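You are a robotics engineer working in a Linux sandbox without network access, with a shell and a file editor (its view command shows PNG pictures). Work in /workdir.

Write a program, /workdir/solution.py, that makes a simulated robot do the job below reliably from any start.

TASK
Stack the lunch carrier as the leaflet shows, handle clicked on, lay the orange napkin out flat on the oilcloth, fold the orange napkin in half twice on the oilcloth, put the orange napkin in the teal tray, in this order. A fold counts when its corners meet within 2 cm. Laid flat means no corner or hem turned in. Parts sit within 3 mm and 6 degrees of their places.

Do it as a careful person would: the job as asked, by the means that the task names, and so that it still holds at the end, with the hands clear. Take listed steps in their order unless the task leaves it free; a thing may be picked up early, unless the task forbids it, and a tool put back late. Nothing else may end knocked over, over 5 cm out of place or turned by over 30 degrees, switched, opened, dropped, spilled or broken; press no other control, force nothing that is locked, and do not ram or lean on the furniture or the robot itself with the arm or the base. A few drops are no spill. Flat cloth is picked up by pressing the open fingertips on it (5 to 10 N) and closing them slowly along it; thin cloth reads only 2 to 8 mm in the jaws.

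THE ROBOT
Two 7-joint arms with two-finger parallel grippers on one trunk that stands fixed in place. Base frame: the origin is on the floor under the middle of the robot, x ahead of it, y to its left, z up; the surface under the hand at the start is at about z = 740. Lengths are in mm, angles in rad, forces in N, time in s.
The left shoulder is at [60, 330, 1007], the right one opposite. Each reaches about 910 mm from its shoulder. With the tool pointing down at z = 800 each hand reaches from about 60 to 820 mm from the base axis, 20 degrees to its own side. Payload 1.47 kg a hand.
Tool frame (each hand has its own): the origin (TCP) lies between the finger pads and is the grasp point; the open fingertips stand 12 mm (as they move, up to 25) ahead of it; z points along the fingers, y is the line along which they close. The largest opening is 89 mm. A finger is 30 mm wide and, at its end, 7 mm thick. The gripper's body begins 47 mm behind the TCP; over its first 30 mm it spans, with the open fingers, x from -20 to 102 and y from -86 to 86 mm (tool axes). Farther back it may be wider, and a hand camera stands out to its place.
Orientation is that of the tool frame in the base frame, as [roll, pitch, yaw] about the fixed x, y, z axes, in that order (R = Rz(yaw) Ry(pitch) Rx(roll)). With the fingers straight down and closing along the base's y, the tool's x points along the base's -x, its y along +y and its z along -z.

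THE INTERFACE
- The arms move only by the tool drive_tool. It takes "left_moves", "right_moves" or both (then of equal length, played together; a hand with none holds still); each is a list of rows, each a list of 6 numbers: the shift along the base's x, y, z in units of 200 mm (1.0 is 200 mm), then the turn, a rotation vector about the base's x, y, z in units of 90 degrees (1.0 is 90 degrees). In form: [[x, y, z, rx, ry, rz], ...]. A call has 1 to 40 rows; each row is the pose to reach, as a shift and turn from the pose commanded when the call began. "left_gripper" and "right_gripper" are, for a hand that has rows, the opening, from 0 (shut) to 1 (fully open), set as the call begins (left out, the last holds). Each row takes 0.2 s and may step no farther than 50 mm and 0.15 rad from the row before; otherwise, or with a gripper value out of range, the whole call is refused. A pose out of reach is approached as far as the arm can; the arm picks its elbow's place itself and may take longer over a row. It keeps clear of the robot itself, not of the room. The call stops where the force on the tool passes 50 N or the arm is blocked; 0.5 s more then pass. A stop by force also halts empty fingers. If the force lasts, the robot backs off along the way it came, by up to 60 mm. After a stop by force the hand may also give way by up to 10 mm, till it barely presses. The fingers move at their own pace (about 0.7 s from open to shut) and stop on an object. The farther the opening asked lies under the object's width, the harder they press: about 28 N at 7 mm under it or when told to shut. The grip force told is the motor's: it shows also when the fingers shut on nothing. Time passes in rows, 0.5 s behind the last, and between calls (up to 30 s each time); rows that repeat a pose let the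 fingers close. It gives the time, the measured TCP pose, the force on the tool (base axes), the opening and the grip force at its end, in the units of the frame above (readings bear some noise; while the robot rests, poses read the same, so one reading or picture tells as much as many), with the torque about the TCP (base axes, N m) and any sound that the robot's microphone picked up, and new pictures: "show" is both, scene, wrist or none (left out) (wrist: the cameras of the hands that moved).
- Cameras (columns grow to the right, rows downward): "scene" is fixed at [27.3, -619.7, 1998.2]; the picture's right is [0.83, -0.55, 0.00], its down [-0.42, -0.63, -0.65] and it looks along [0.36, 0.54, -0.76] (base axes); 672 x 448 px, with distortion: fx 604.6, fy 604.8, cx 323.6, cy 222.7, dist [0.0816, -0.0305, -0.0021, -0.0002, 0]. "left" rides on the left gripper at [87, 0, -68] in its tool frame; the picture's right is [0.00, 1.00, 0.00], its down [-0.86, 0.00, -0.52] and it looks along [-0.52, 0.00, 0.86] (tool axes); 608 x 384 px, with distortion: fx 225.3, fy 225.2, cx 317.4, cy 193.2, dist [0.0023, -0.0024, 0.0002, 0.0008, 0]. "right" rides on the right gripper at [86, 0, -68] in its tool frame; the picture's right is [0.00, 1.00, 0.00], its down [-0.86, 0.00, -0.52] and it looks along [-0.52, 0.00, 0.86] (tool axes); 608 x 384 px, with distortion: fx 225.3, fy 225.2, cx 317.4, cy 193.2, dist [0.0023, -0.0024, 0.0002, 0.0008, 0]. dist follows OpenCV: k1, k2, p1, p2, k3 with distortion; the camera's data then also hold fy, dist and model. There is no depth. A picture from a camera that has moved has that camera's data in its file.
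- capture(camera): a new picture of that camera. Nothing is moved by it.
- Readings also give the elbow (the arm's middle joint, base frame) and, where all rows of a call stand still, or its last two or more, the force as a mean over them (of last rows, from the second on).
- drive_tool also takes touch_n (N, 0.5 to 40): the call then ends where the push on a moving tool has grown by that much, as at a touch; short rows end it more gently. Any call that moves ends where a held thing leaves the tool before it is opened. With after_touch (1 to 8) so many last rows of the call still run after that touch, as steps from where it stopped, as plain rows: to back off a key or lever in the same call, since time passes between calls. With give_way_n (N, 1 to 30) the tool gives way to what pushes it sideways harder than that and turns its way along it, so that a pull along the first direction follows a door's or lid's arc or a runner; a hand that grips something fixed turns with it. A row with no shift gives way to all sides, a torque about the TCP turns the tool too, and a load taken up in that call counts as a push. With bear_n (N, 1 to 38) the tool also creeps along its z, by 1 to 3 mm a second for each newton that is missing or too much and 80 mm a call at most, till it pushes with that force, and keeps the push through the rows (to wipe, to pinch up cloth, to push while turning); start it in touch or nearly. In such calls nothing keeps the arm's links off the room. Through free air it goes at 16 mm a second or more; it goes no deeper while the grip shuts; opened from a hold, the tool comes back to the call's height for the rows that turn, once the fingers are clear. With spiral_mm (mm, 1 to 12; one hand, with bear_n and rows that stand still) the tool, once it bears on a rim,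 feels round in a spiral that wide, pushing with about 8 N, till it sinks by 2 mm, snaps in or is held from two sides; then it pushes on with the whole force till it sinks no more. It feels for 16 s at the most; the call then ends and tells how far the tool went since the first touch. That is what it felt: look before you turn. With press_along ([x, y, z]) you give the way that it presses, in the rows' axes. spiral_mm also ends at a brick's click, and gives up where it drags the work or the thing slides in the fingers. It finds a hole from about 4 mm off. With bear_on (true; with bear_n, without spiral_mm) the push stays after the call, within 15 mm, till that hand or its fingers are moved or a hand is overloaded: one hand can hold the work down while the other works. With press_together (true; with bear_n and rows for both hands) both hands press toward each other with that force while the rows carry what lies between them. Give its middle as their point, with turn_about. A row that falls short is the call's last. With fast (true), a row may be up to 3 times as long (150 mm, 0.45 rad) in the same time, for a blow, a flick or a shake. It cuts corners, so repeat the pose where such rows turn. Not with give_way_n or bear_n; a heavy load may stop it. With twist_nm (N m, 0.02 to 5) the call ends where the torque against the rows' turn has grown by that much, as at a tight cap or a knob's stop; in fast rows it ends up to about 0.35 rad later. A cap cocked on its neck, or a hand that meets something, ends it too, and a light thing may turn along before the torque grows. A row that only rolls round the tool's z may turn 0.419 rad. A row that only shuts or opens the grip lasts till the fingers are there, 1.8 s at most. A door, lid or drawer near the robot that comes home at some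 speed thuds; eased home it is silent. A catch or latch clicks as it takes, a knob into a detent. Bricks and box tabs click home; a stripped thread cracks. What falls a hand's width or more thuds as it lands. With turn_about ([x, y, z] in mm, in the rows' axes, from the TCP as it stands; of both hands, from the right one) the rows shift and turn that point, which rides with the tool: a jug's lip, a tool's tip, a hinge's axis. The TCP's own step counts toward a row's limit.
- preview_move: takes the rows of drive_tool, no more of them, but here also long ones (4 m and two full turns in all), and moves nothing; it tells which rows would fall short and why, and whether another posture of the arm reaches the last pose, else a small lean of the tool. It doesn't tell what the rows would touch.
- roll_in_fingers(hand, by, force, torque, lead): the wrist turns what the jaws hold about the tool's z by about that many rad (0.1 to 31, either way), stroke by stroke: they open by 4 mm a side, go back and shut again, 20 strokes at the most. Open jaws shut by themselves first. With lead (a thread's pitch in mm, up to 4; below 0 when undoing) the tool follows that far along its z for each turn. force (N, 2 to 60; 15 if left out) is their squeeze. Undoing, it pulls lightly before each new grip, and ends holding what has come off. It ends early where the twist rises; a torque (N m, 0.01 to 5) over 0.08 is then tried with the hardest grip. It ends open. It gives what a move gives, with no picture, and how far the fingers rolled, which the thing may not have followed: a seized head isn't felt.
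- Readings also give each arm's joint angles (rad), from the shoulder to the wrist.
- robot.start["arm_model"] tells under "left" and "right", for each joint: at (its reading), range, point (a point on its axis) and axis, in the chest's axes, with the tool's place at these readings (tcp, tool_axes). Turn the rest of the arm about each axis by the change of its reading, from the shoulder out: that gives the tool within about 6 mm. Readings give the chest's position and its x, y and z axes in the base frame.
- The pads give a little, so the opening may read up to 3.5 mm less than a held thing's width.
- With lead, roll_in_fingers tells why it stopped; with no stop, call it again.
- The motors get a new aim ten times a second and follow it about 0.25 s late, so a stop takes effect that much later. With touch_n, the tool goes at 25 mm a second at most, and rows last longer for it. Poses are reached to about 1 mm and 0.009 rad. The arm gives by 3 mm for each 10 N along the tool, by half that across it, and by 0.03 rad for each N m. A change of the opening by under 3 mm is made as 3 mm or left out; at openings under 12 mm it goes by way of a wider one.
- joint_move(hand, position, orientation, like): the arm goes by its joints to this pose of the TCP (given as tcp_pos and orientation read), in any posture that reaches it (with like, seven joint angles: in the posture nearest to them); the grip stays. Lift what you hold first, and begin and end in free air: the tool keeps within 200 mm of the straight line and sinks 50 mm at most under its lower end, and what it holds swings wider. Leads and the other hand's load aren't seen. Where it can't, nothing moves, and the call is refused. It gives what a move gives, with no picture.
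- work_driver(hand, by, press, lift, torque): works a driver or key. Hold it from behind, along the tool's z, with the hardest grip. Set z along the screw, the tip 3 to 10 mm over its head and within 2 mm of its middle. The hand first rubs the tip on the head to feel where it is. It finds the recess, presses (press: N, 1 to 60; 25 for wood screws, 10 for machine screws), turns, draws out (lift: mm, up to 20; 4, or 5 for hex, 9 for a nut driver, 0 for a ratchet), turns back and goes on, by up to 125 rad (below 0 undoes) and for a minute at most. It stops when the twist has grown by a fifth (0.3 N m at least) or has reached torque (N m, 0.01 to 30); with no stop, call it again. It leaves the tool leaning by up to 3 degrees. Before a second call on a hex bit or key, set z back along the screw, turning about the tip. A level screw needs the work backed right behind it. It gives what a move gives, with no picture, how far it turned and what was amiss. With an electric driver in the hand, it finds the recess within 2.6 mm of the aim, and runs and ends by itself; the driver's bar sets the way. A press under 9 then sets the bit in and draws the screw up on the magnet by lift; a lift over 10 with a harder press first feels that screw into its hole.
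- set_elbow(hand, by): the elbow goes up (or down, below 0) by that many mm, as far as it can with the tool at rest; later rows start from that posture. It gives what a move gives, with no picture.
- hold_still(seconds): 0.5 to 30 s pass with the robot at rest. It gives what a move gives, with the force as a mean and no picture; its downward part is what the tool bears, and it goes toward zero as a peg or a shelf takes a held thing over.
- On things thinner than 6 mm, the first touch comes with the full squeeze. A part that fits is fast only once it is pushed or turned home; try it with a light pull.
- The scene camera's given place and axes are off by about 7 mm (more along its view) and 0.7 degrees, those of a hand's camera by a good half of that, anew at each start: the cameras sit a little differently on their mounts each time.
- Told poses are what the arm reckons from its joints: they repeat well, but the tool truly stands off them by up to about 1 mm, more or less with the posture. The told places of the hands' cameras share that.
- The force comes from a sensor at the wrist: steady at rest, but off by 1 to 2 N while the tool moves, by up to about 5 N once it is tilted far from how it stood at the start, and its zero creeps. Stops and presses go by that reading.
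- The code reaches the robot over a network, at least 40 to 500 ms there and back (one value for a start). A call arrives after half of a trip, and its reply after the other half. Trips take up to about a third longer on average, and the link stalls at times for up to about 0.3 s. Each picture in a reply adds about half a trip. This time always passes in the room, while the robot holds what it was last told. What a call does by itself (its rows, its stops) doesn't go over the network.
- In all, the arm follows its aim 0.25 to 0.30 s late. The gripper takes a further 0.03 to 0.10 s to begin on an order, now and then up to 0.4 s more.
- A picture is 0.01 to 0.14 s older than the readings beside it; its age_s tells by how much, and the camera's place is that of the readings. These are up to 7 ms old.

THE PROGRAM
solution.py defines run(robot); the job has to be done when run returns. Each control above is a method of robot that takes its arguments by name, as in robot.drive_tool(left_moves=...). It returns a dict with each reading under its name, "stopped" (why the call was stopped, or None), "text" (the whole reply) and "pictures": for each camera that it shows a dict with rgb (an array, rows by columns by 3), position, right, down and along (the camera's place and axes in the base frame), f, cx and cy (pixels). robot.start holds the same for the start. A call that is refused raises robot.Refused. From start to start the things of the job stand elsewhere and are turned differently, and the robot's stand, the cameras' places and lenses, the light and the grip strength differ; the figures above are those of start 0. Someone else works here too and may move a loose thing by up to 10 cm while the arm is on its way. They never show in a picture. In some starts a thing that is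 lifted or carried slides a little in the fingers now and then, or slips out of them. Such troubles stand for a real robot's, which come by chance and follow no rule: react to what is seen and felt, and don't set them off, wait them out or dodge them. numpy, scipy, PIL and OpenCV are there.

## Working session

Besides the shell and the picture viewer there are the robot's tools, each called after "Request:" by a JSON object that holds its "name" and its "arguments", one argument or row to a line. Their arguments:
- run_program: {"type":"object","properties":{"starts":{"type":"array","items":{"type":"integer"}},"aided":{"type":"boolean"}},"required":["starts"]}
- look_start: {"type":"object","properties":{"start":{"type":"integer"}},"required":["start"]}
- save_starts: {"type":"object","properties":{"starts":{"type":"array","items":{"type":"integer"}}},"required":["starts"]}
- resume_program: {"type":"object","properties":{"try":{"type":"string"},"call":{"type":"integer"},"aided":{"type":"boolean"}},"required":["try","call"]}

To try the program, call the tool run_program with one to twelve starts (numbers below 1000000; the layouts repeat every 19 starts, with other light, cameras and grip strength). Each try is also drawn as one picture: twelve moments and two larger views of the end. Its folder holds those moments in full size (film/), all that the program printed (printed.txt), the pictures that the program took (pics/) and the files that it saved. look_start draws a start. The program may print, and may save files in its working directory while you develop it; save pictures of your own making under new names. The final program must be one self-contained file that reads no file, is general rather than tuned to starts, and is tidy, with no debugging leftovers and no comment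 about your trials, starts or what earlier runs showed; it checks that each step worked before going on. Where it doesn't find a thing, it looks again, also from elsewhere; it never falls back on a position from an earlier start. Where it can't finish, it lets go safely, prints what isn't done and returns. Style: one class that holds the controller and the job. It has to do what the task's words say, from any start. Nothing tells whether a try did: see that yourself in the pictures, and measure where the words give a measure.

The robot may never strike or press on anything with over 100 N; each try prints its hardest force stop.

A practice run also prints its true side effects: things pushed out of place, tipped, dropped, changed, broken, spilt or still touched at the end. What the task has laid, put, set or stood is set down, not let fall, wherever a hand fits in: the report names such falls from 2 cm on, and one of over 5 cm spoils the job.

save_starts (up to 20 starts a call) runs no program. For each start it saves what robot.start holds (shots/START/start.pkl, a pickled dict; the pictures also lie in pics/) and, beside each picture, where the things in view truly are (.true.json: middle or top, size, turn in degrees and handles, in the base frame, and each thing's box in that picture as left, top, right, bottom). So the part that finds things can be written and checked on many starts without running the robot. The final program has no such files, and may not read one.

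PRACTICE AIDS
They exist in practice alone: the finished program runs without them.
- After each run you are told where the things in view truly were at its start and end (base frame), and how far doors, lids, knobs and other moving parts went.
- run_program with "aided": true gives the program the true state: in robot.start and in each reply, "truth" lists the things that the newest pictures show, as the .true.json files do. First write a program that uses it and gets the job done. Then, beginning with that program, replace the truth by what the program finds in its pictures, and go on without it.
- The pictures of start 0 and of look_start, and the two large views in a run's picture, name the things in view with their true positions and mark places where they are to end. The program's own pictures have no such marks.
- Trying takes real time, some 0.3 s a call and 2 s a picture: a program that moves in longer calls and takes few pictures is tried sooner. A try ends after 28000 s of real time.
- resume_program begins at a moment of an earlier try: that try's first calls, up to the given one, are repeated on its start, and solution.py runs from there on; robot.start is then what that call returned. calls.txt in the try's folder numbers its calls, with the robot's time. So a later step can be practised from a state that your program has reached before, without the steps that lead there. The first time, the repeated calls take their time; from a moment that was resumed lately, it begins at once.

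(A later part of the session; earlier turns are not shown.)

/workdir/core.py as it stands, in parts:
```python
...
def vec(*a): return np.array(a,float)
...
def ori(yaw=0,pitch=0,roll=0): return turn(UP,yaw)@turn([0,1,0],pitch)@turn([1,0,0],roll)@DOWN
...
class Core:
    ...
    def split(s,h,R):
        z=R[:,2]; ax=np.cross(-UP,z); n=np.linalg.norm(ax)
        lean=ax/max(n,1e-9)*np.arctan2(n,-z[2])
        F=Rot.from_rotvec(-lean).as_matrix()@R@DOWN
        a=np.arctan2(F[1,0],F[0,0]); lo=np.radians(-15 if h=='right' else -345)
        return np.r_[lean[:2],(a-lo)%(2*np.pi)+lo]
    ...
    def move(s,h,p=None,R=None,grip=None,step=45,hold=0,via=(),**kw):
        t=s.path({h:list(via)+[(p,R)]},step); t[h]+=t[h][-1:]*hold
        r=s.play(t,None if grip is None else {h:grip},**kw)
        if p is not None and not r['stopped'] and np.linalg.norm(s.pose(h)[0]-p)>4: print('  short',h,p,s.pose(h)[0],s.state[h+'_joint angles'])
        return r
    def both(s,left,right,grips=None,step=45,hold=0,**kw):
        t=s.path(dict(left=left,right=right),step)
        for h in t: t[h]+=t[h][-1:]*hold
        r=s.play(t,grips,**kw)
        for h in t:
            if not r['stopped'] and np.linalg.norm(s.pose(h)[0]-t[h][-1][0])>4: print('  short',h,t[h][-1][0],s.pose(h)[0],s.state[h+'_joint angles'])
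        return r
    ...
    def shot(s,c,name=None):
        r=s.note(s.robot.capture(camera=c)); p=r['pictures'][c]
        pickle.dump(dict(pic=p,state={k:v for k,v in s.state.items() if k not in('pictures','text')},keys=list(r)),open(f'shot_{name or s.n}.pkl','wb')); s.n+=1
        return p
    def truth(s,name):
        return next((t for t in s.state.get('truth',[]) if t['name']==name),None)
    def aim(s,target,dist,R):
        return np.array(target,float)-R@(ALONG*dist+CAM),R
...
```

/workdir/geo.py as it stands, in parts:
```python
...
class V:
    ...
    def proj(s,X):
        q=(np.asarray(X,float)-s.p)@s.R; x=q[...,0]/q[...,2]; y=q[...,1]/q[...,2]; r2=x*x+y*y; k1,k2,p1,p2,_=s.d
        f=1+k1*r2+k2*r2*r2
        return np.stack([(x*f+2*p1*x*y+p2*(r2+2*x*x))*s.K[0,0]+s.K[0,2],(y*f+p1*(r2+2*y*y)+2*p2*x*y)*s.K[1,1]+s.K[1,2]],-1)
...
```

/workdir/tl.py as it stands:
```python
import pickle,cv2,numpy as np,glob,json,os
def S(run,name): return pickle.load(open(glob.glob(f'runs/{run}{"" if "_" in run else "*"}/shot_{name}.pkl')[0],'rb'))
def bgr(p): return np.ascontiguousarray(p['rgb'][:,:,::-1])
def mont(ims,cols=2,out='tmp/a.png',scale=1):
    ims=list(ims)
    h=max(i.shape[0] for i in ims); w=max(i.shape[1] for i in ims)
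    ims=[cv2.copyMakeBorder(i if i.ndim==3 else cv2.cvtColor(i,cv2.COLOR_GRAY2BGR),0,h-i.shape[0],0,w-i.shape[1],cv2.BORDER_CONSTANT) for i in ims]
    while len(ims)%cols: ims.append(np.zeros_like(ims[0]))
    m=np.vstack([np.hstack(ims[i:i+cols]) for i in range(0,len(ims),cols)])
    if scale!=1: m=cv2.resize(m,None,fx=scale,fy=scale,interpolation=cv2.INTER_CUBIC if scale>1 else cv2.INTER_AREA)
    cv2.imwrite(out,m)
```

View /workdir/tmp/a.png

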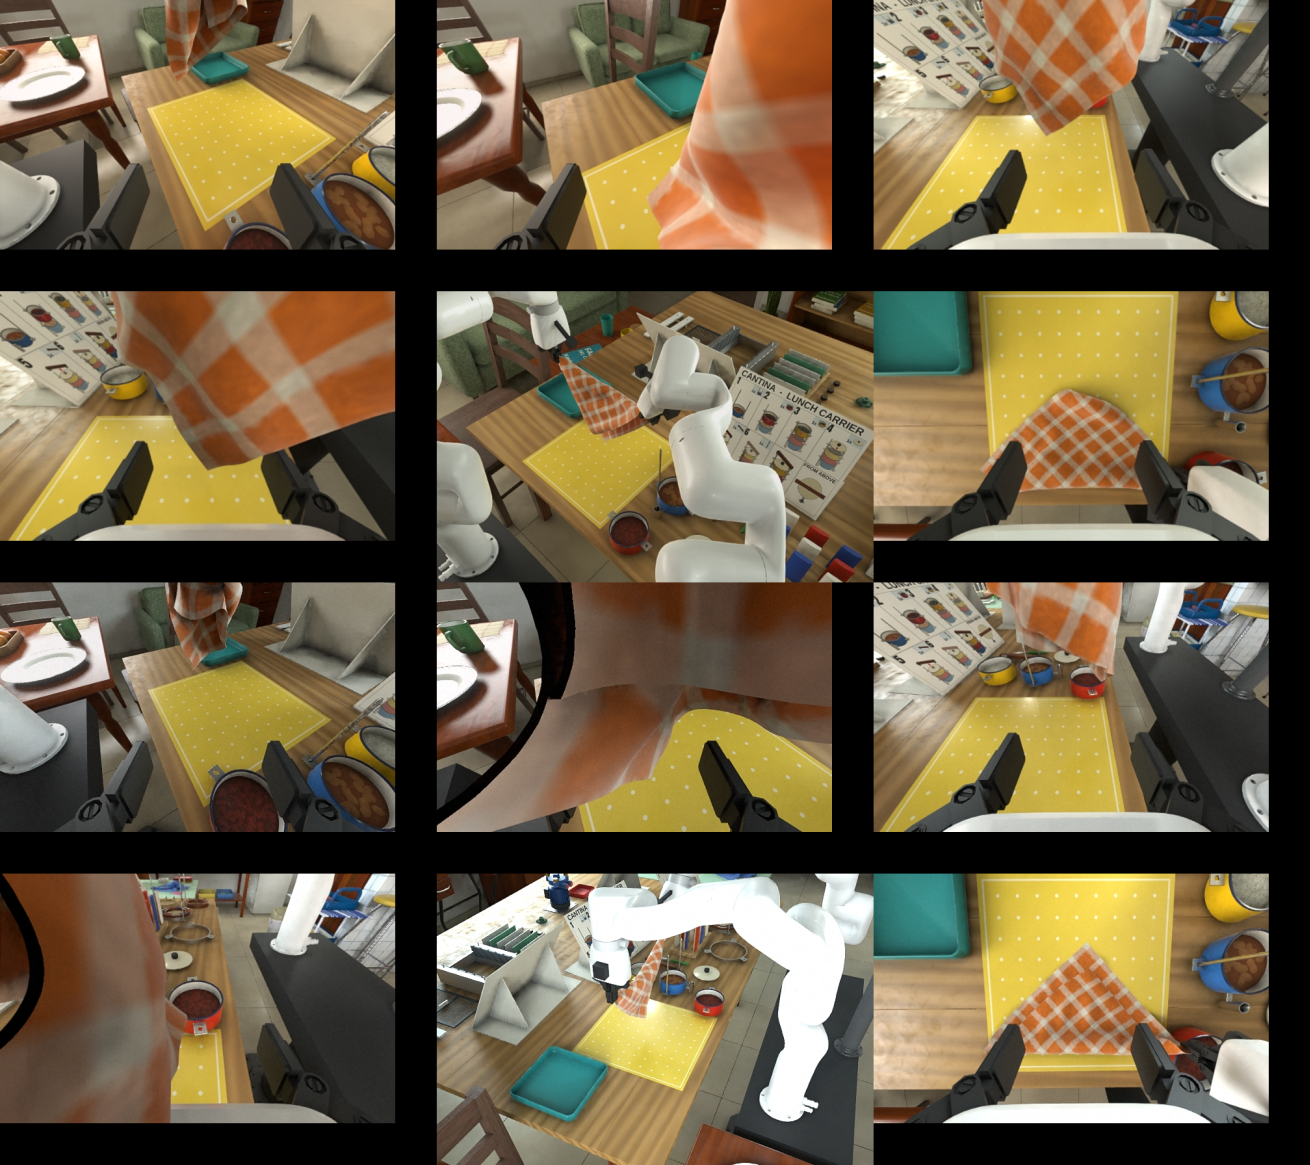

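```bash
cd /workdir; cat > meas.py <<'EOF'
from geo import *
corr=np.r_[-0.7,-2.3,9.7,np.radians([0.66,0.04,0.1])]
def ring(c,r,z,n=90):
    a=np.linspace(0,2*np.pi,n); return np.c_[c[0]+r*np.cos(a),c[1]+r*np.sin(a),np.full(n,z)]
def crop(v,curves,centre,half,k):
    u=v.proj(centre); x0,y0=int(u[0])-half,int(u[1])-half
    im=cv2.copyMakeBorder(bgr(v.pic),200,200,200,200,0)[y0+200:y0+200+2*half,x0+200:x0+200+2*half]
    im=cv2.resize(im,None,fx=k,fy=k,interpolation=cv2.INTER_CUBIC)
    for c in curves:
        q=(v.proj(c)-[x0,y0]+.5)*k-.5
        for p in q: cv2.circle(im,(int(round(p[0])),int(round(p[1]))),0,(0,255,0),-1)
    return im
def rot(c,yaw,P):
    a=np.radians(yaw); P=np.array(P,float); return np.c_[c[0]+P[:,0]*np.cos(a)-P[:,1]*np.sin(a),c[1]+P[:,0]*np.sin(a)+P[:,1]*np.cos(a),P[:,2]]
def seg(a,b,n=20): return np.linspace(a,b,n)
def pot(c,yaw,ze=786):
    cs=[ring(c,55.5,793),ring(c,51.5,793),ring(c,54,740),ring(c,51,770)]
    for s in (1,-1):
        cs.append(rot(c,yaw,ring((0,s*68),4.5,ze,24)))
        cs.append(rot(c,yaw,np.vstack([seg((-11,s*54,ze),(-11,s*79,ze)),seg((11,s*54,ze),(11,s*79,ze)),seg((-11,s*79,ze),(11,s*79,ze))])))
    return cs
if __name__=='__main__':
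    vs={n:V(S('003',n)['pic'],corr) for n in 'rod0 rod1 rod2 pot0 pot1 pot2 sock handle'.split()}
    c=(562,28); y=-3
    car=pot(c,y,760)+[rot(c,y,ring((-80,0),9,785,30)),rot(c,y,ring((-80,0),7,785,30))]+[rot(c,y,ring((0,s*68),3,931,12)) for s in (1,-1)]
    red=pot((378,47),-2)
    mont([crop(vs['pot0'],red,[378,47,790],128,2.5),crop(vs['pot1'],red,[378,47,780],80,4),crop(vs['rod0'],car,[550,28,820],128,2.5),crop(vs['sock'],car,[540,0,780],160,2)])
EOF
python3 meas.py
```

```text
(no output)
```

View /workdir/tmp/a.png

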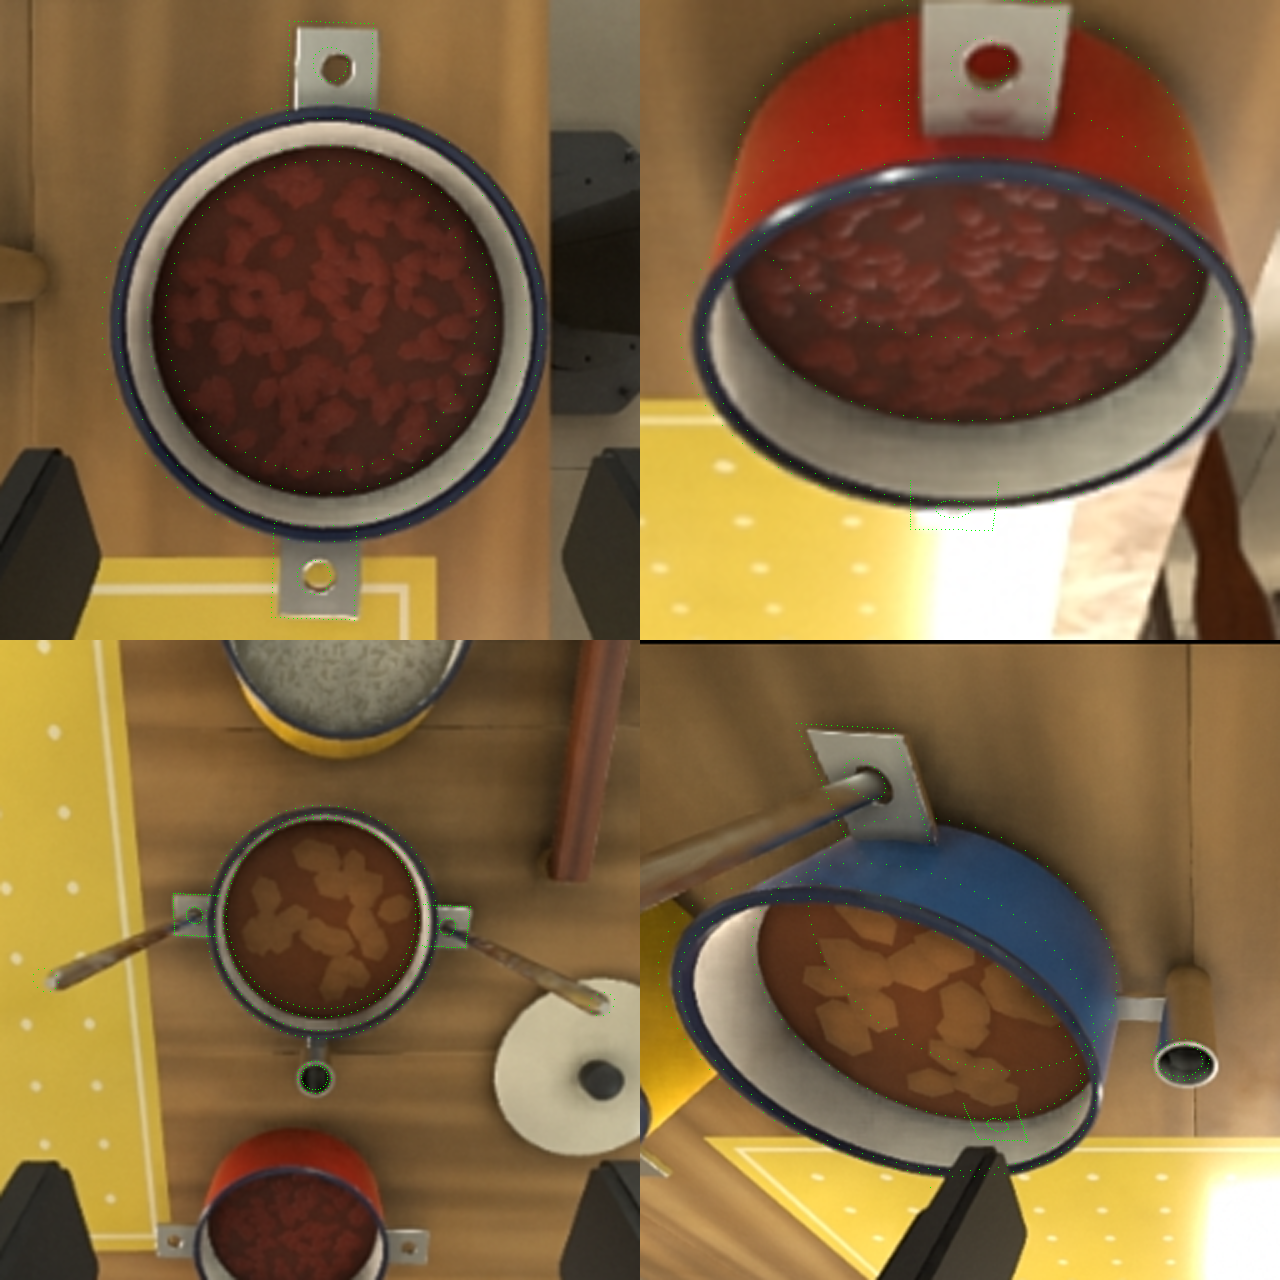

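```bash
cd /workdir; cat > exp.py <<'EOF'
def run(robot):
    b=Core(robot); L,R='left','right'
    o=vec(*b.truth('oilcloth')['top'])
    T={t['name']:t for t in b.state['truth']}
    def look(h,name):
        b.shot(h,name); T.update({t['name']:t for t in b.state['truth']})
    def cam(p,Rm): return np.array(p)-Rm@CAM,Rm
    b.both([b.aim(o+[-30,20,0],320,ori(-60,10))],[cam([580,o[1]-390,1130],ori(180,20))],grips=dict(left=0,right=0),hold=1)
    look(L,'calL0'); look(R,'survey')
    b.move(L,*b.aim(o+[-10,20,0],320,ori(-150,20)),hold=1); look(L,'calL1')
    b.move(L,*b.aim(o+[-30,20,0],320,ori(-240,20)),hold=1); look(L,'calL2')
    b.move(L,*cam([470,o[1]+270,1100],ori(-180,20)),hold=1); look(L,'nap')
    for i,(yaw,pit) in enumerate([(120,0),(190,20),(260,25)]):
        b.move(R,*b.aim([470,min(o[1]-80,200),740],370,ori(yaw,pit)),hold=1); look(R,f'calR{i}')
    for n,name,yaw in [('lunch carrier','car',90),('red lunch pot','red',90),('carrier lid','lid',120),('yellow lunch pot','yel',180),('carrier handle','han',180),('lunch spoon','spo',180)]:
        c=T[n]['centre']; Rm=ori(yaw); p=vec(c[0],c[1],985)-Rm[:,0]*40
        b.move(R,p,Rm,hold=1); look(R,name)
    c=T['carrier handle']['centre']
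    b.move(R,[c[0]-10,c[1]-30,860],ori(180),hold=1); look(R,'low')
    pickle.dump(T,open('truth.pkl','wb'))
EOF
cat core.py exp.py > solution.py
```

```text
(no output)
```

Request:
{"name": "run_program", "arguments": {
  "starts": [4,8,12,13,15,16,25,28],
  "aided": true
}}

```text
start 4: the program ran to its end; ended at 52 s after 31 calls; force stops 0; side effects: none; picture: runs/007_start4/film.png
truly, at the start (base frame, mm): lunch carrier middle [547.0, 31.0, 835.0], turned -96.0 degrees; red lunch pot middle [376.0, 29.0, 767.0], turned -92.0 degrees; yellow lunch pot middle [702.0, 20.0, 767.0], turned -90.0 degrees; carrier lid middle [470.0, -132.0, 754.0], turned -90.0 degrees; lunch spoon middle [673.0, -181.0, 746.0], turned 102.0 degrees; carrier handle middle [659.0, -102.0, 755.0], turned 8.0 degrees; orange napkin middle [486.0, 619.0, 764.0], its own corners [[518.0, 609.0, 741.0], [483.0, 515.0, 741.0], [524.0, 585.0, 763.0], [422.0, 743.0, 743.0]], 20% lying open; oilcloth top [540.0, 320.0, 740.0], turned -90.0 degrees; lunch tray top [690.0, 640.0, 744.0], turned -90.0 degrees; white stave middle [568.0, -423.0, 814.0], turned -90.0 degrees; blue stave middle [568.0, -345.0, 814.0], turned -90.0 degrees; red stave middle [614.0, -423.0, 814.0], turned -90.0 degrees; white stave middle [614.0, -345.0, 814.0], turned -90.0 degrees; red stave middle [568.0, -267.0, 814.0], turned -90.0 degrees; blue stave middle [660.0, -423.0, 814.0], turned -90.0 degrees; tension hoop middle [444.0, -333.0, 748.0], turned -60.0 degrees
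truly, at the end (base frame, mm): lunch carrier middle [513.0, 108.0, 835.0], turned -100.0 degrees; red lunch pot middle [376.0, 29.0, 767.0], turned -92.0 degrees; yellow lunch pot middle [702.0, 20.0, 767.0], turned -90.0 degrees; carrier lid middle [470.0, -132.0, 754.0], turned -90.0 degrees; lunch spoon middle [673.0, -181.0, 746.0], turned 102.0 degrees; carrier handle middle [659.0, -102.0, 755.0], turned 8.0 degrees; orange napkin middle [486.0, 619.0, 764.0], its own corners [[518.0, 609.0, 741.0], [483.0, 515.0, 741.0], [524.0, 585.0, 763.0], [422.0, 743.0, 743.0]], 20% lying open; oilcloth top [540.0, 320.0, 740.0], turned -90.0 degrees; lunch tray top [690.0, 640.0, 744.0], turned -90.0 degrees; white stave middle [660.0, -267.0, 814.0], turned -90.0 degrees; blue stave middle [614.0, -267.0, 814.0], turned -90.0 degrees; red stave middle [568.0, -267.0, 814.0], turned -90.0 degrees; red stave middle [660.0, -345.0, 814.0], turned -90.0 degrees; blue stave middle [568.0, -345.0, 814.0], turned -90.0 degrees; stave board middle [615.0, -345.0, 750.0], turned -90.0 degrees; leaflet middle [903.0, -110.0, 873.0], turned -97.0 degrees
  short right [662.  20. 985.] [651.4  14.2 985. ] [0.401, 1.044, 0.562, 0.443, -0.485, 1.71, 0.686]

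start 8: the program ran to its end; ended at 39 s after 32 calls; force stops 0; side effects: none; picture: runs/007_start8/film.png
truly, at the start (base frame, mm): lunch carrier middle [598.0, -80.0, 835.0], turned -90.0 degrees; red lunch pot middle [438.0, -41.0, 767.0], turned -100.0 degrees; yellow lunch pot middle [746.0, -82.0, 767.0], turned -87.0 degrees; carrier lid middle [520.0, -232.0, 754.0], turned -90.0 degrees; lunch spoon middle [756.0, -267.0, 746.0], turned 91.0 degrees; carrier handle middle [741.0, -201.0, 755.0], turned 4.0 degrees; orange napkin middle [519.0, 525.0, 762.0], its own corners [[570.0, 533.0, 740.0], [561.0, 433.0, 741.0], [574.0, 520.0, 788.0], [448.0, 609.0, 754.0]], 18% lying open; oilcloth top [590.0, 220.0, 740.0], turned -90.0 degrees; lunch tray top [740.0, 540.0, 744.0], turned -90.0 degrees; white stave middle [618.0, -523.0, 814.0], turned -90.0 degrees; blue stave middle [618.0, -445.0, 814.0], turned -90.0 degrees; tension hoop middle [494.0, -433.0, 748.0], turned -60.0 degrees; red stave middle [618.0, -367.0, 814.0], turned -90.0 degrees; red stave middle [664.0, -523.0, 814.0], turned -90.0 degrees; white stave middle [664.0, -445.0, 814.0], turned -90.0 degrees; blue stave middle [664.0, -367.0, 814.0], turned -90.0 degrees
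truly, at the end (base frame, mm): lunch carrier middle [598.0, -80.0, 835.0], turned -90.0 degrees; red lunch pot middle [438.0, -41.0, 767.0], turned -100.0 degrees; yellow lunch pot middle [746.0, -82.0, 767.0], turned -87.0 degrees; carrier lid middle [520.0, -232.0, 754.0], turned -90.0 degrees; lunch spoon middle [756.0, -267.0, 746.0], turned 91.0 degrees; carrier handle middle [741.0, -201.0, 755.0], turned 4.0 degrees; orange napkin middle [519.0, 525.0, 762.0], its own corners [[570.0, 533.0, 740.0], [561.0, 433.0, 741.0], [574.0, 520.0, 788.0], [448.0, 609.0, 754.0]], 18% lying open; oilcloth top [590.0, 220.0, 740.0], turned -90.0 degrees; lunch tray top [740.0, 540.0, 744.0], turned -90.0 degrees; white stave middle [710.0, -367.0, 814.0], turned -90.0 degrees; blue stave middle [664.0, -367.0, 814.0], turned -90.0 degrees; red stave middle [618.0, -367.0, 814.0], turned -90.0 degrees; red stave middle [710.0, -445.0, 814.0], turned -90.0 degrees; white stave middle [664.0, -445.0, 814.0], turned -90.0 degrees; leaflet middle [975.0, -189.0, 873.0], turned -84.0 degrees; blue stave middle [618.0, -445.0, 814.0], turned -90.0 degrees
  short left [538.8 276.7 956.2] [524.5 276.7 965.6] [2.393, -1.677, -0.915, 1.806, -1.518, 2.391, -3.058]
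  short right [ 522.  -170.  1036.5] [ 518.2 -181.6 1039.1] [-0.471, -0.316, 0.75, 2.173, 0.152, 0.883, 0.323]
  short left [583.6 242.1 960.3] [524.5 276.9 965.7] [2.393, -1.676, -0.916, 1.808, -1.518, 2.391, -3.058]
  short left [562.1 236.4 960.3] [524.5 276.9 965.7] [2.393, -1.676, -0.916, 1.808, -1.518, 2.391, -3.058]
  short left [ 412.   490.  1006.5] [524.5 276.9 965.7] [2.393, -1.676, -0.916, 1.808, -1.518, 2.391, -3.058]
  short right [706. -82. 985.] [699.7 -86.2 985.8] [0.244, 1.08, 0.642, 0.379, -0.567, 1.744, 0.51]

start 12: the program ran to its end; ended at 44 s after 31 calls; force stops 0; side effects: none; picture: runs/007_start12/film.png
truly, at the start (base frame, mm): lunch carrier middle [551.0, 23.0, 835.0], turned 91.0 degrees; red lunch pot middle [391.0, 30.0, 767.0], turned -99.0 degrees; yellow lunch pot middle [702.0, 20.0, 767.0], turned -90.0 degrees; carrier lid middle [470.0, -132.0, 754.0], turned -90.0 degrees; lunch spoon middle [699.0, -185.0, 746.0], turned 99.0 degrees; carrier handle middle [621.0, -107.0, 749.0], turned -9.0 degrees; orange napkin middle [457.0, 603.0, 759.0], its own corners [[503.0, 614.0, 741.0], [500.0, 485.0, 741.0], [505.0, 627.0, 769.0], [373.0, 722.0, 754.0]], 21% lying open; oilcloth top [540.0, 320.0, 740.0], turned -90.0 degrees; lunch tray top [690.0, 640.0, 744.0], turned -90.0 degrees; red stave middle [568.0, -267.0, 814.0], turned -90.0 degrees; blue stave middle [614.0, -267.0, 814.0], turned -90.0 degrees; white stave middle [660.0, -267.0, 814.0], turned -90.0 degrees
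truly, at the end (base frame, mm): lunch carrier middle [551.0, 23.0, 835.0], turned 91.0 degrees; red lunch pot middle [391.0, 30.0, 767.0], turned -99.0 degrees; yellow lunch pot middle [702.0, 20.0, 767.0], turned -90.0 degrees; carrier lid middle [470.0, -132.0, 754.0], turned -90.0 degrees; lunch spoon middle [699.0, -185.0, 746.0], turned 99.0 degrees; orange napkin middle [457.0, 603.0, 759.0], its own corners [[503.0, 614.0, 741.0], [500.0, 485.0, 741.0], [505.0, 627.0, 769.0], [373.0, 722.0, 754.0]], 21% lying open; oilcloth top [540.0, 320.0, 740.0], turned -90.0 degrees; lunch tray top [690.0, 640.0, 744.0], turned -90.0 degrees; teal tray middle [690.0, 640.0, 755.0], turned -90.0 degrees
  short left [488.8 376.7 956.2] [ 417.2  458.5 1031.6] [-0.775, -0.349, 0.412, 2.175, 0.054, 1.306, 2.232]
  short right [ 522.   -70.  1036.5] [ 487.6  -21.1 1072. ] [-0.244, 1.36, 2.208, 1.578, -1.482, 2.168, -3.06]
  short right [522.6 108.9 988.3] [ 487.9  -19.5 1070.4] [-0.164, 1.457, 2.306, 1.578, -1.602, 2.278, -3.054]
  short right [ 483.7  202.4 1009.3] [ 488.   -19.7 1070.5] [-0.164, 1.456, 2.304, 1.578, -1.6, 2.278, -3.056]
  short right [ 468.3  190.5 1009.5] [ 488.   -19.7 1070.5] [-0.164, 1.456, 2.304, 1.578, -1.6, 2.278, -3.056]
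  short right [551.  63. 985.] [ 489.3  -20.1 1068.3] [-0.164, 1.456, 2.3, 1.569, -1.599, 2.279, -3.06]
  short right [450.  -97.4 985. ] [393.7  60.2 984.9] [-0.005, 1.644, 2.238, 1.705, -1.555, 2.238, -3.058]
  short right [662.  20. 985.] [393.8  60.4 984.9] [-0.005, 1.642, 2.236, 1.705, -1.555, 2.238, -3.058]
  short right [ 581. -107.  985.] [393.8  60.4 984.9] [-0.005, 1.642, 2.236, 1.705, -1.555, 2.238, -3.058]
  short right [ 659. -185.  985.] [393.8  60.4 984.9] [-0.005, 1.642, 2.236, 1.705, -1.555, 2.238, -3.058]
  short right [611.0, -137.0, 860] [393.8  60.4 984.9] [-0.005, 1.642, 2.236, 1.705, -1.555, 2.238, -3.058]

start 13: the program ran to its end; ended at 43 s after 31 calls; force stops 0; side effects: none; picture: runs/007_start13/film.png
truly, at the start (base frame, mm): lunch carrier middle [549.0, 4.0, 835.0], turned -94.0 degrees; red lunch pot middle [385.0, -23.0, 767.0], turned -93.0 degrees; yellow lunch pot middle [701.0, -44.0, 767.0], turned -90.0 degrees; carrier lid middle [470.0, -182.0, 754.0], turned -90.0 degrees; lunch spoon middle [637.0, -213.0, 746.0], turned 90.0 degrees; carrier handle middle [658.0, -164.0, 749.0], turned -175.0 degrees; orange napkin middle [442.0, 609.0, 764.0], its own corners [[485.0, 614.0, 740.0], [445.0, 507.0, 741.0], [464.0, 603.0, 799.0], [395.0, 708.0, 743.0]], 19% lying open; oilcloth top [540.0, 270.0, 740.0], turned -90.0 degrees; lunch tray top [690.0, 590.0, 744.0], turned -90.0 degrees; teal tray middle [690.0, 590.0, 755.0], turned -90.0 degrees
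truly, at the end (base frame, mm): lunch carrier middle [549.0, 4.0, 835.0], turned -94.0 degrees; red lunch pot middle [385.0, -23.0, 767.0], turned -93.0 degrees; yellow lunch pot middle [701.0, -44.0, 767.0], turned -90.0 degrees; carrier lid middle [470.0, -182.0, 754.0], turned -90.0 degrees; lunch spoon middle [637.0, -213.0, 746.0], turned 90.0 degrees; carrier handle middle [658.0, -164.0, 749.0], turned -175.0 degrees; orange napkin middle [442.0, 609.0, 764.0], its own corners [[485.0, 614.0, 740.0], [445.0, 507.0, 741.0], [464.0, 603.0, 799.0], [395.0, 708.0, 743.0]], 19% lying open; oilcloth top [540.0, 270.0, 740.0], turned -90.0 degrees; lunch tray top [690.0, 590.0, 744.0], turned -90.0 degrees; teal tray middle [690.0, 590.0, 755.0], turned -90.0 degrees; red stave middle [568.0, -317.0, 814.0], turned -90.0 degrees; blue stave middle [614.0, -317.0, 814.0], turned -90.0 degrees; white stave middle [660.0, -317.0, 814.0], turned -90.0 degrees
  short left [488.8 326.7 956.2] [444.5 411.4 999.6] [-0.902, -0.328, 0.66, 2.204, 0.119, 1.225, 2.286]
  short right [ 522.  -120.  1036.5] [ 449.4  -30.2 1071.7] [-0.22, 1.47, 2.327, 1.721, -1.508, 2.288, -3.058]
  short right [522.6  98.9 988.3] [ 449.4  -30.3 1071.7] [-0.222, 1.468, 2.327, 1.721, -1.506, 2.286, -3.058]
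  short right [ 483.7  192.4 1009.3] [ 449.4  -30.3 1071.7] [-0.222, 1.468, 2.327, 1.721, -1.506, 2.286, -3.058]
  short right [ 468.3  180.5 1009.5] [ 449.4  -30.3 1071.7] [-0.222, 1.468, 2.327, 1.721, -1.506, 2.286, -3.058]
  short right [549.  44. 985.] [ 449.9  -29.3 1070.8] [-0.183, 1.497, 2.356, 1.71, -1.546, 2.334, -3.058]
  short right [ 450.  -147.4  985. ] [391.4   0.  985. ] [-0.087, 1.787, 2.365, 1.883, -1.564, 2.382, -3.058]
  short right [661. -44. 985.] [391.2   0.2 985. ] [-0.086, 1.784, 2.363, 1.881, -1.564, 2.382, -3.058]
  short right [ 618. -164.  985.] [391.2   0.2 985. ] [-0.086, 1.784, 2.363, 1.881, -1.564, 2.382, -3.058]
  short right [ 597. -213.  985.] [391.2   0.2 985. ] [-0.086, 1.784, 2.363, 1.881, -1.564, 2.382, -3.058]
  short right [648.0, -194.0, 860] [391.2   0.2 985. ] [-0.086, 1.784, 2.363, 1.881, -1.564, 2.382, -3.058]

start 15: the program ran to its end; ended at 33 s after 31 calls; force stops 0; side effects: none; picture: runs/007_start15/film.png
truly, at the start (base frame, mm): lunch carrier middle [548.0, -80.0, 835.0], turned -90.0 degrees; red lunch pot middle [359.0, -23.0, 767.0], turned -129.0 degrees; yellow lunch pot middle [696.0, -57.0, 767.0], turned -90.0 degrees; carrier lid middle [470.0, -232.0, 754.0], turned -90.0 degrees; lunch spoon middle [692.0, -247.0, 746.0], turned 87.0 degrees; carrier handle middle [646.0, -196.0, 755.0], turned -3.0 degrees; orange napkin middle [480.0, 498.0, 765.0], its own corners [[514.0, 492.0, 740.0], [482.0, 388.0, 741.0], [532.0, 479.0, 745.0], [383.0, 576.0, 756.0]], 18% lying open; oilcloth top [540.0, 220.0, 740.0], turned -90.0 degrees; lunch tray top [690.0, 540.0, 744.0], turned -90.0 degrees; red stave middle [568.0, -367.0, 814.0], turned -90.0 degrees; blue stave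 middle [614.0, -367.0, 814.0], turned -90.0 degrees; white stave middle [660.0, -367.0, 814.0], turned -90.0 degrees; leaflet middle [906.0, -213.0, 873.0], turned -89.0 degrees; blue stave middle [568.0, -445.0, 814.0], turned -90.0 degrees; white stave middle [614.0, -445.0, 814.0], turned -90.0 degrees
truly, at the end (base frame, mm): lunch carrier middle [548.0, -80.0, 835.0], turned -90.0 degrees; red lunch pot middle [359.0, -23.0, 767.0], turned -129.0 degrees; yellow lunch pot middle [696.0, -57.0, 767.0], turned -90.0 degrees; carrier lid middle [470.0, -232.0, 754.0], turned -90.0 degrees; lunch spoon middle [692.0, -247.0, 746.0], turned 87.0 degrees; carrier handle middle [646.0, -196.0, 755.0], turned -3.0 degrees; orange napkin middle [480.0, 498.0, 765.0], its own corners [[514.0, 492.0, 740.0], [482.0, 388.0, 741.0], [532.0, 479.0, 745.0], [383.0, 576.0, 756.0]], 18% lying open; oilcloth top [540.0, 220.0, 740.0], turned -90.0 degrees; lunch tray top [690.0, 540.0, 744.0], turned -90.0 degrees; teal tray middle [690.0, 540.0, 755.0], turned -90.0 degrees; red stave middle [568.0, -367.0, 814.0], turned -90.0 degrees; blue stave middle [614.0, -367.0, 814.0], turned -90.0 degrees
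  short left [488.8 276.7 956.2] [ 417.9  325.  1027.1] [-0.908, -0.56, 0.768, 2.218, 0.311, 1.382, 2.389]
  short right [ 522.  -170.  1036.5] [ 538.3 -103.1 1031.7] [-0.41, 1.532, 2.255, 1.672, -1.59, 2.208, -3.06]
  short right [522.6  48.9 988.3] [ 538.3 -103.  1031.6] [-0.41, 1.532, 2.255, 1.672, -1.588, 2.208, -3.06]
  short right [ 483.7  142.4 1009.3] [ 538.3 -103.  1031.6] [-0.41, 1.532, 2.255, 1.672, -1.588, 2.208, -3.06]
  short right [ 468.3  130.5 1009.5] [ 538.3 -103.  1031.6] [-0.41, 1.532, 2.255, 1.672, -1.588, 2.208, -3.06]
  short right [548. -40. 985.] [ 537.3 -100.8 1030.6] [-0.398, 1.546, 2.267, 1.676, -1.606, 2.222, -3.056]
  short right [ 450.  -197.4  985. ] [377.2 -26.2 985.1] [-0.089, 1.861, 2.438, 1.965, -1.539, 2.471, -3.06]
  short right [656. -57. 985.] [376.8 -25.7 984.9] [-0.089, 1.859, 2.436, 1.965, -1.539, 2.471, -3.058]
  short right [ 606. -196.  985.] [376.8 -25.7 984.9] [-0.089, 1.859, 2.436, 1.965, -1.539, 2.471, -3.058]
  short right [ 652. -247.  985.] [376.8 -25.7 984.9] [-0.089, 1.859, 2.436, 1.965, -1.539, 2.471, -3.058]
  short right [636.0, -226.0, 860] [376.8 -25.7 984.9] [-0.089, 1.859, 2.436, 1.965, -1.539, 2.471, -3.058]

start 16: the program ran to its end; ended at 28 s after 31 calls; force stops 0; side effects: none; picture: runs/007_start16/film.png
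truly, at the start (base frame, mm): lunch carrier middle [555.0, -4.0, 835.0], turned 92.0 degrees; red lunch pot middle [381.0, -71.0, 767.0], turned -93.0 degrees; yellow lunch pot middle [702.0, -80.0, 767.0], turned -90.0 degrees; carrier lid middle [482.0, -228.0, 754.0], turned -93.0 degrees; lunch spoon middle [655.0, -247.0, 746.0], turned 93.0 degrees; carrier handle middle [681.0, -189.0, 755.0], turned -4.0 degrees; orange napkin middle [445.0, 478.0, 768.0], its own corners [[483.0, 483.0, 740.0], [475.0, 366.0, 741.0], [501.0, 477.0, 758.0], [398.0, 584.0, 754.0]], 18% lying open; oilcloth top [540.0, 220.0, 740.0], turned -90.0 degrees; lunch tray top [690.0, 540.0, 744.0], turned -90.0 degrees
truly, at the end (base frame, mm): lunch carrier middle [555.0, -4.0, 835.0], turned 92.0 degrees; red lunch pot middle [381.0, -71.0, 767.0], turned -93.0 degrees; yellow lunch pot middle [702.0, -80.0, 767.0], turned -90.0 degrees; carrier lid middle [482.0, -228.0, 754.0], turned -93.0 degrees; lunch spoon middle [655.0, -247.0, 746.0], turned 93.0 degrees; carrier handle middle [681.0, -189.0, 755.0], turned -4.0 degrees; orange napkin middle [445.0, 478.0, 768.0], its own corners [[483.0, 483.0, 740.0], [475.0, 366.0, 741.0], [501.0, 477.0, 758.0], [398.0, 584.0, 754.0]], 18% lying open; oilcloth top [540.0, 220.0, 740.0], turned -90.0 degrees; lunch tray top [690.0, 540.0, 744.0], turned -90.0 degrees; teal tray middle [690.0, 540.0, 755.0], turned -90.0 degrees; red stave middle [568.0, -367.0, 814.0], turned -90.0 degrees; blue stave middle [614.0, -367.0, 814.0], turned -90.0 degrees; white stave middle [660.0, -367.0, 814.0], turned -90.0 degrees
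  short left [488.8 276.7 956.2] [ 442.7  317.4 1004.9] [-1.058, -0.525, 0.946, 2.194, 0.351, 1.321, 2.349]
  short right [ 522.  -170.  1036.5] [ 484.8  -58.9 1030.1] [-0.302, 1.588, 2.306, 1.785, -1.6, 2.276, -3.063]
  short right [522.6  48.9 988.3] [ 485.2  -58.1 1030.1] [-0.302, 1.585, 2.304, 1.782, -1.599, 2.274, -3.063]
  short right [ 483.7  142.4 1009.3] [ 485.2  -58.1 1030.1] [-0.302, 1.585, 2.304, 1.782, -1.599, 2.274, -3.063]
  short right [ 468.3  130.5 1009.5] [ 485.2  -58.1 1030.1] [-0.302, 1.585, 2.304, 1.782, -1.599, 2.274, -3.063]
  short right [555.  36. 985.] [ 486.   -58.6 1029.2] [-0.304, 1.587, 2.302, 1.78, -1.599, 2.272, -3.061]
  short right [ 462.  -193.4  985. ] [390.3 -53.  982.9] [-0.021, 1.972, 2.587, 1.988, -1.632, 2.634, -3.063]
  short right [662. -80. 985.] [390.8 -53.3 983.2] [-0.021, 1.969, 2.585, 1.984, -1.632, 2.635, -3.061]
  short right [ 641. -189.  985.] [390.8 -53.3 983.1] [-0.021, 1.969, 2.585, 1.986, -1.632, 2.635, -3.061]
  short right [ 615. -247.  985.] [390.8 -53.4 983.1] [-0.021, 1.969, 2.585, 1.986, -1.632, 2.635, -3.061]
  short right [671.0, -219.0, 860] [390.8 -53.3 983.1] [-0.021, 1.969, 2.585, 1.986, -1.632, 2.635, -3.061]

start 25: the program ran to its end; ended at 27 s after 31 calls; force stops 0; side effects: none; picture: runs/007_start25/film.png
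truly, at the start (base frame, mm): lunch carrier middle [548.0, -13.0, 835.0], turned -88.0 degrees; red lunch pot middle [391.0, -13.0, 767.0], turned -91.0 degrees; yellow lunch pot middle [700.0, -22.0, 767.0], turned -85.0 degrees; carrier lid middle [385.0, -178.0, 754.0], turned -93.0 degrees; lunch spoon middle [677.0, -214.0, 746.0], turned 94.0 degrees; carrier handle middle [663.0, -146.0, 755.0], turned 8.0 degrees; orange napkin middle [472.0, 577.0, 762.0], its own corners [[507.0, 579.0, 741.0], [477.0, 460.0, 741.0], [522.0, 566.0, 766.0], [403.0, 708.0, 754.0]], 20% lying open; oilcloth top [540.0, 270.0, 740.0], turned -90.0 degrees; lunch tray top [690.0, 590.0, 744.0], turned -90.0 degrees; teal tray middle [690.0, 590.0, 755.0], turned -90.0 degrees; red stave middle [568.0, -317.0, 814.0], turned -90.0 degrees; blue stave middle [614.0, -317.0, 814.0], turned -90.0 degrees
truly, at the end (base frame, mm): lunch carrier middle [548.0, -13.0, 835.0], turned -88.0 degrees; red lunch pot middle [391.0, -13.0, 767.0], turned -91.0 degrees; yellow lunch pot middle [700.0, -22.0, 767.0], turned -85.0 degrees; carrier lid middle [385.0, -178.0, 754.0], turned -93.0 degrees; lunch spoon middle [677.0, -214.0, 746.0], turned 94.0 degrees; carrier handle middle [663.0, -146.0, 755.0], turned 8.0 degrees; orange napkin middle [472.0, 577.0, 762.0], its own corners [[507.0, 579.0, 741.0], [477.0, 460.0, 741.0], [522.0, 566.0, 766.0], [403.0, 708.0, 754.0]], 20% lying open; oilcloth top [540.0, 270.0, 740.0], turned -90.0 degrees; lunch tray top [690.0, 590.0, 744.0], turned -90.0 degrees; teal tray middle [690.0, 590.0, 755.0], turned -90.0 degrees; red stave middle [568.0, -317.0, 814.0], turned -90.0 degrees; blue stave middle [614.0, -317.0, 814.0], turned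 -90.0 degrees
  short left [488.8 326.7 956.2] [471.8 390.3 990.7] [-1.058, -0.267, 0.871, 2.143, 0.133, 1.204, 2.382]
  short right [ 522.  -120.  1036.5] [ 487.2  -48.5 1067.2] [-0.253, 1.473, 2.313, 1.651, -1.557, 2.278, -3.061]
  short right [522.6  98.9 988.3] [ 487.3  -48.3 1067.3] [-0.255, 1.471, 2.313, 1.651, -1.555, 2.278, -3.061]
  short right [ 483.7  192.4 1009.3] [ 487.2  -48.3 1067.3] [-0.255, 1.471, 2.313, 1.651, -1.555, 2.278, -3.061]
  short right [ 468.3  180.5 1009.5] [ 487.2  -48.3 1067.3] [-0.255, 1.471, 2.313, 1.651, -1.555, 2.278, -3.061]
  short right [548.  27. 985.] [ 487.2  -48.3 1067.3] [-0.253, 1.471, 2.313, 1.651, -1.555, 2.278, -3.061]
  short right [ 365.  -143.4  985. ] [387.3   3.7 983.4] [-0.03, 1.829, 2.414, 1.874, -1.604, 2.438, -3.063]
  short right [660. -22. 985.] [388.1   3.4 983.3] [-0.03, 1.826, 2.412, 1.871, -1.604, 2.44, -3.061]
  short right [ 623. -146.  985.] [388.1   3.4 983.3] [-0.03, 1.827, 2.412, 1.871, -1.604, 2.44, -3.061]
  short right [ 637. -214.  985.] [388.1   3.4 983.3] [-0.03, 1.827, 2.412, 1.871, -1.604, 2.44, -3.061]
  short right [653.0, -176.0, 860] [388.1   3.4 983.3] [-0.03, 1.827, 2.412, 1.871, -1.604, 2.44, -3.061]

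start 28: the program ran to its end; ended at 49 s after 31 calls; force stops 0; side effects: none; picture: runs/007_start28/film.png
truly, at the start (base frame, mm): lunch carrier middle [548.0, 49.0, 835.0], turned -85.0 degrees; red lunch pot middle [372.0, 70.0, 767.0], turned -89.0 degrees; yellow lunch pot middle [702.0, 20.0, 767.0], turned -90.0 degrees; carrier lid middle [461.0, -113.0, 754.0], turned -85.0 degrees; lunch spoon middle [637.0, -163.0, 746.0], turned 90.0 degrees; carrier handle middle [638.0, -109.0, 749.0], turned 2.0 degrees; orange napkin middle [473.0, 607.0, 763.0], its own corners [[508.0, 613.0, 741.0], [501.0, 501.0, 741.0], [527.0, 526.0, 750.0], [441.0, 727.0, 741.0]], 20% lying open; oilcloth top [540.0, 320.0, 740.0], turned -90.0 degrees; lunch tray top [690.0, 640.0, 744.0], turned -90.0 degrees; white stave middle [568.0, -423.0, 814.0], turned -90.0 degrees; blue stave middle [568.0, -345.0, 814.0], turned -90.0 degrees; red stave middle [614.0, -423.0, 814.0], turned -90.0 degrees; white stave middle [614.0, -345.0, 814.0], turned -90.0 degrees; red stave middle [568.0, -267.0, 814.0], turned -90.0 degrees; blue stave middle [660.0, -423.0, 814.0], turned -90.0 degrees; tension hoop middle [444.0, -333.0, 748.0], turned -60.0 degrees
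truly, at the end (base frame, mm): lunch carrier middle [548.0, 49.0, 835.0], turned -85.0 degrees; red lunch pot middle [372.0, 70.0, 767.0], turned -89.0 degrees; yellow lunch pot middle [702.0, 20.0, 767.0], turned -90.0 degrees; carrier lid middle [461.0, -113.0, 754.0], turned -85.0 degrees; lunch spoon middle [637.0, -163.0, 746.0], turned 90.0 degrees; carrier handle middle [638.0, -109.0, 749.0], turned 2.0 degrees; orange napkin middle [473.0, 607.0, 763.0], its own corners [[508.0, 613.0, 741.0], [501.0, 501.0, 741.0], [527.0, 526.0, 750.0], [441.0, 727.0, 741.0]], 20% lying open; oilcloth top [540.0, 320.0, 740.0], turned -90.0 degrees; lunch tray top [690.0, 640.0, 744.0], turned -90.0 degrees; blue stave middle [614.0, -267.0, 814.0], turned -90.0 degrees; white stave middle [660.0, -267.0, 814.0], turned -90.0 degrees; red stave middle [568.0, -267.0, 814.0], turned -90.0 degrees; white stave middle [614.0, -345.0, 814.0], turned -90.0 degrees; red stave middle [660.0, -345.0, 814.0], turned -90.0 degrees; blue stave middle [568.0, -345.0, 814.0], turned -90.0 degrees; stave board middle [615.0, -345.0, 750.0], turned -90.0 degrees
  short right [662.  20. 985.] [651.2  15.8 984. ] [0.387, 1.058, 0.658, 0.438, -0.574, 1.721, 0.696]
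```

```bash
cd /workdir; python3 -c "
from tl import *
mont([bgr(S('007_start%d'%r,n)['pic']) for r in (4,12,15,28) for n in 'survey low'.split()],2)"
```

```text
(no output)
```

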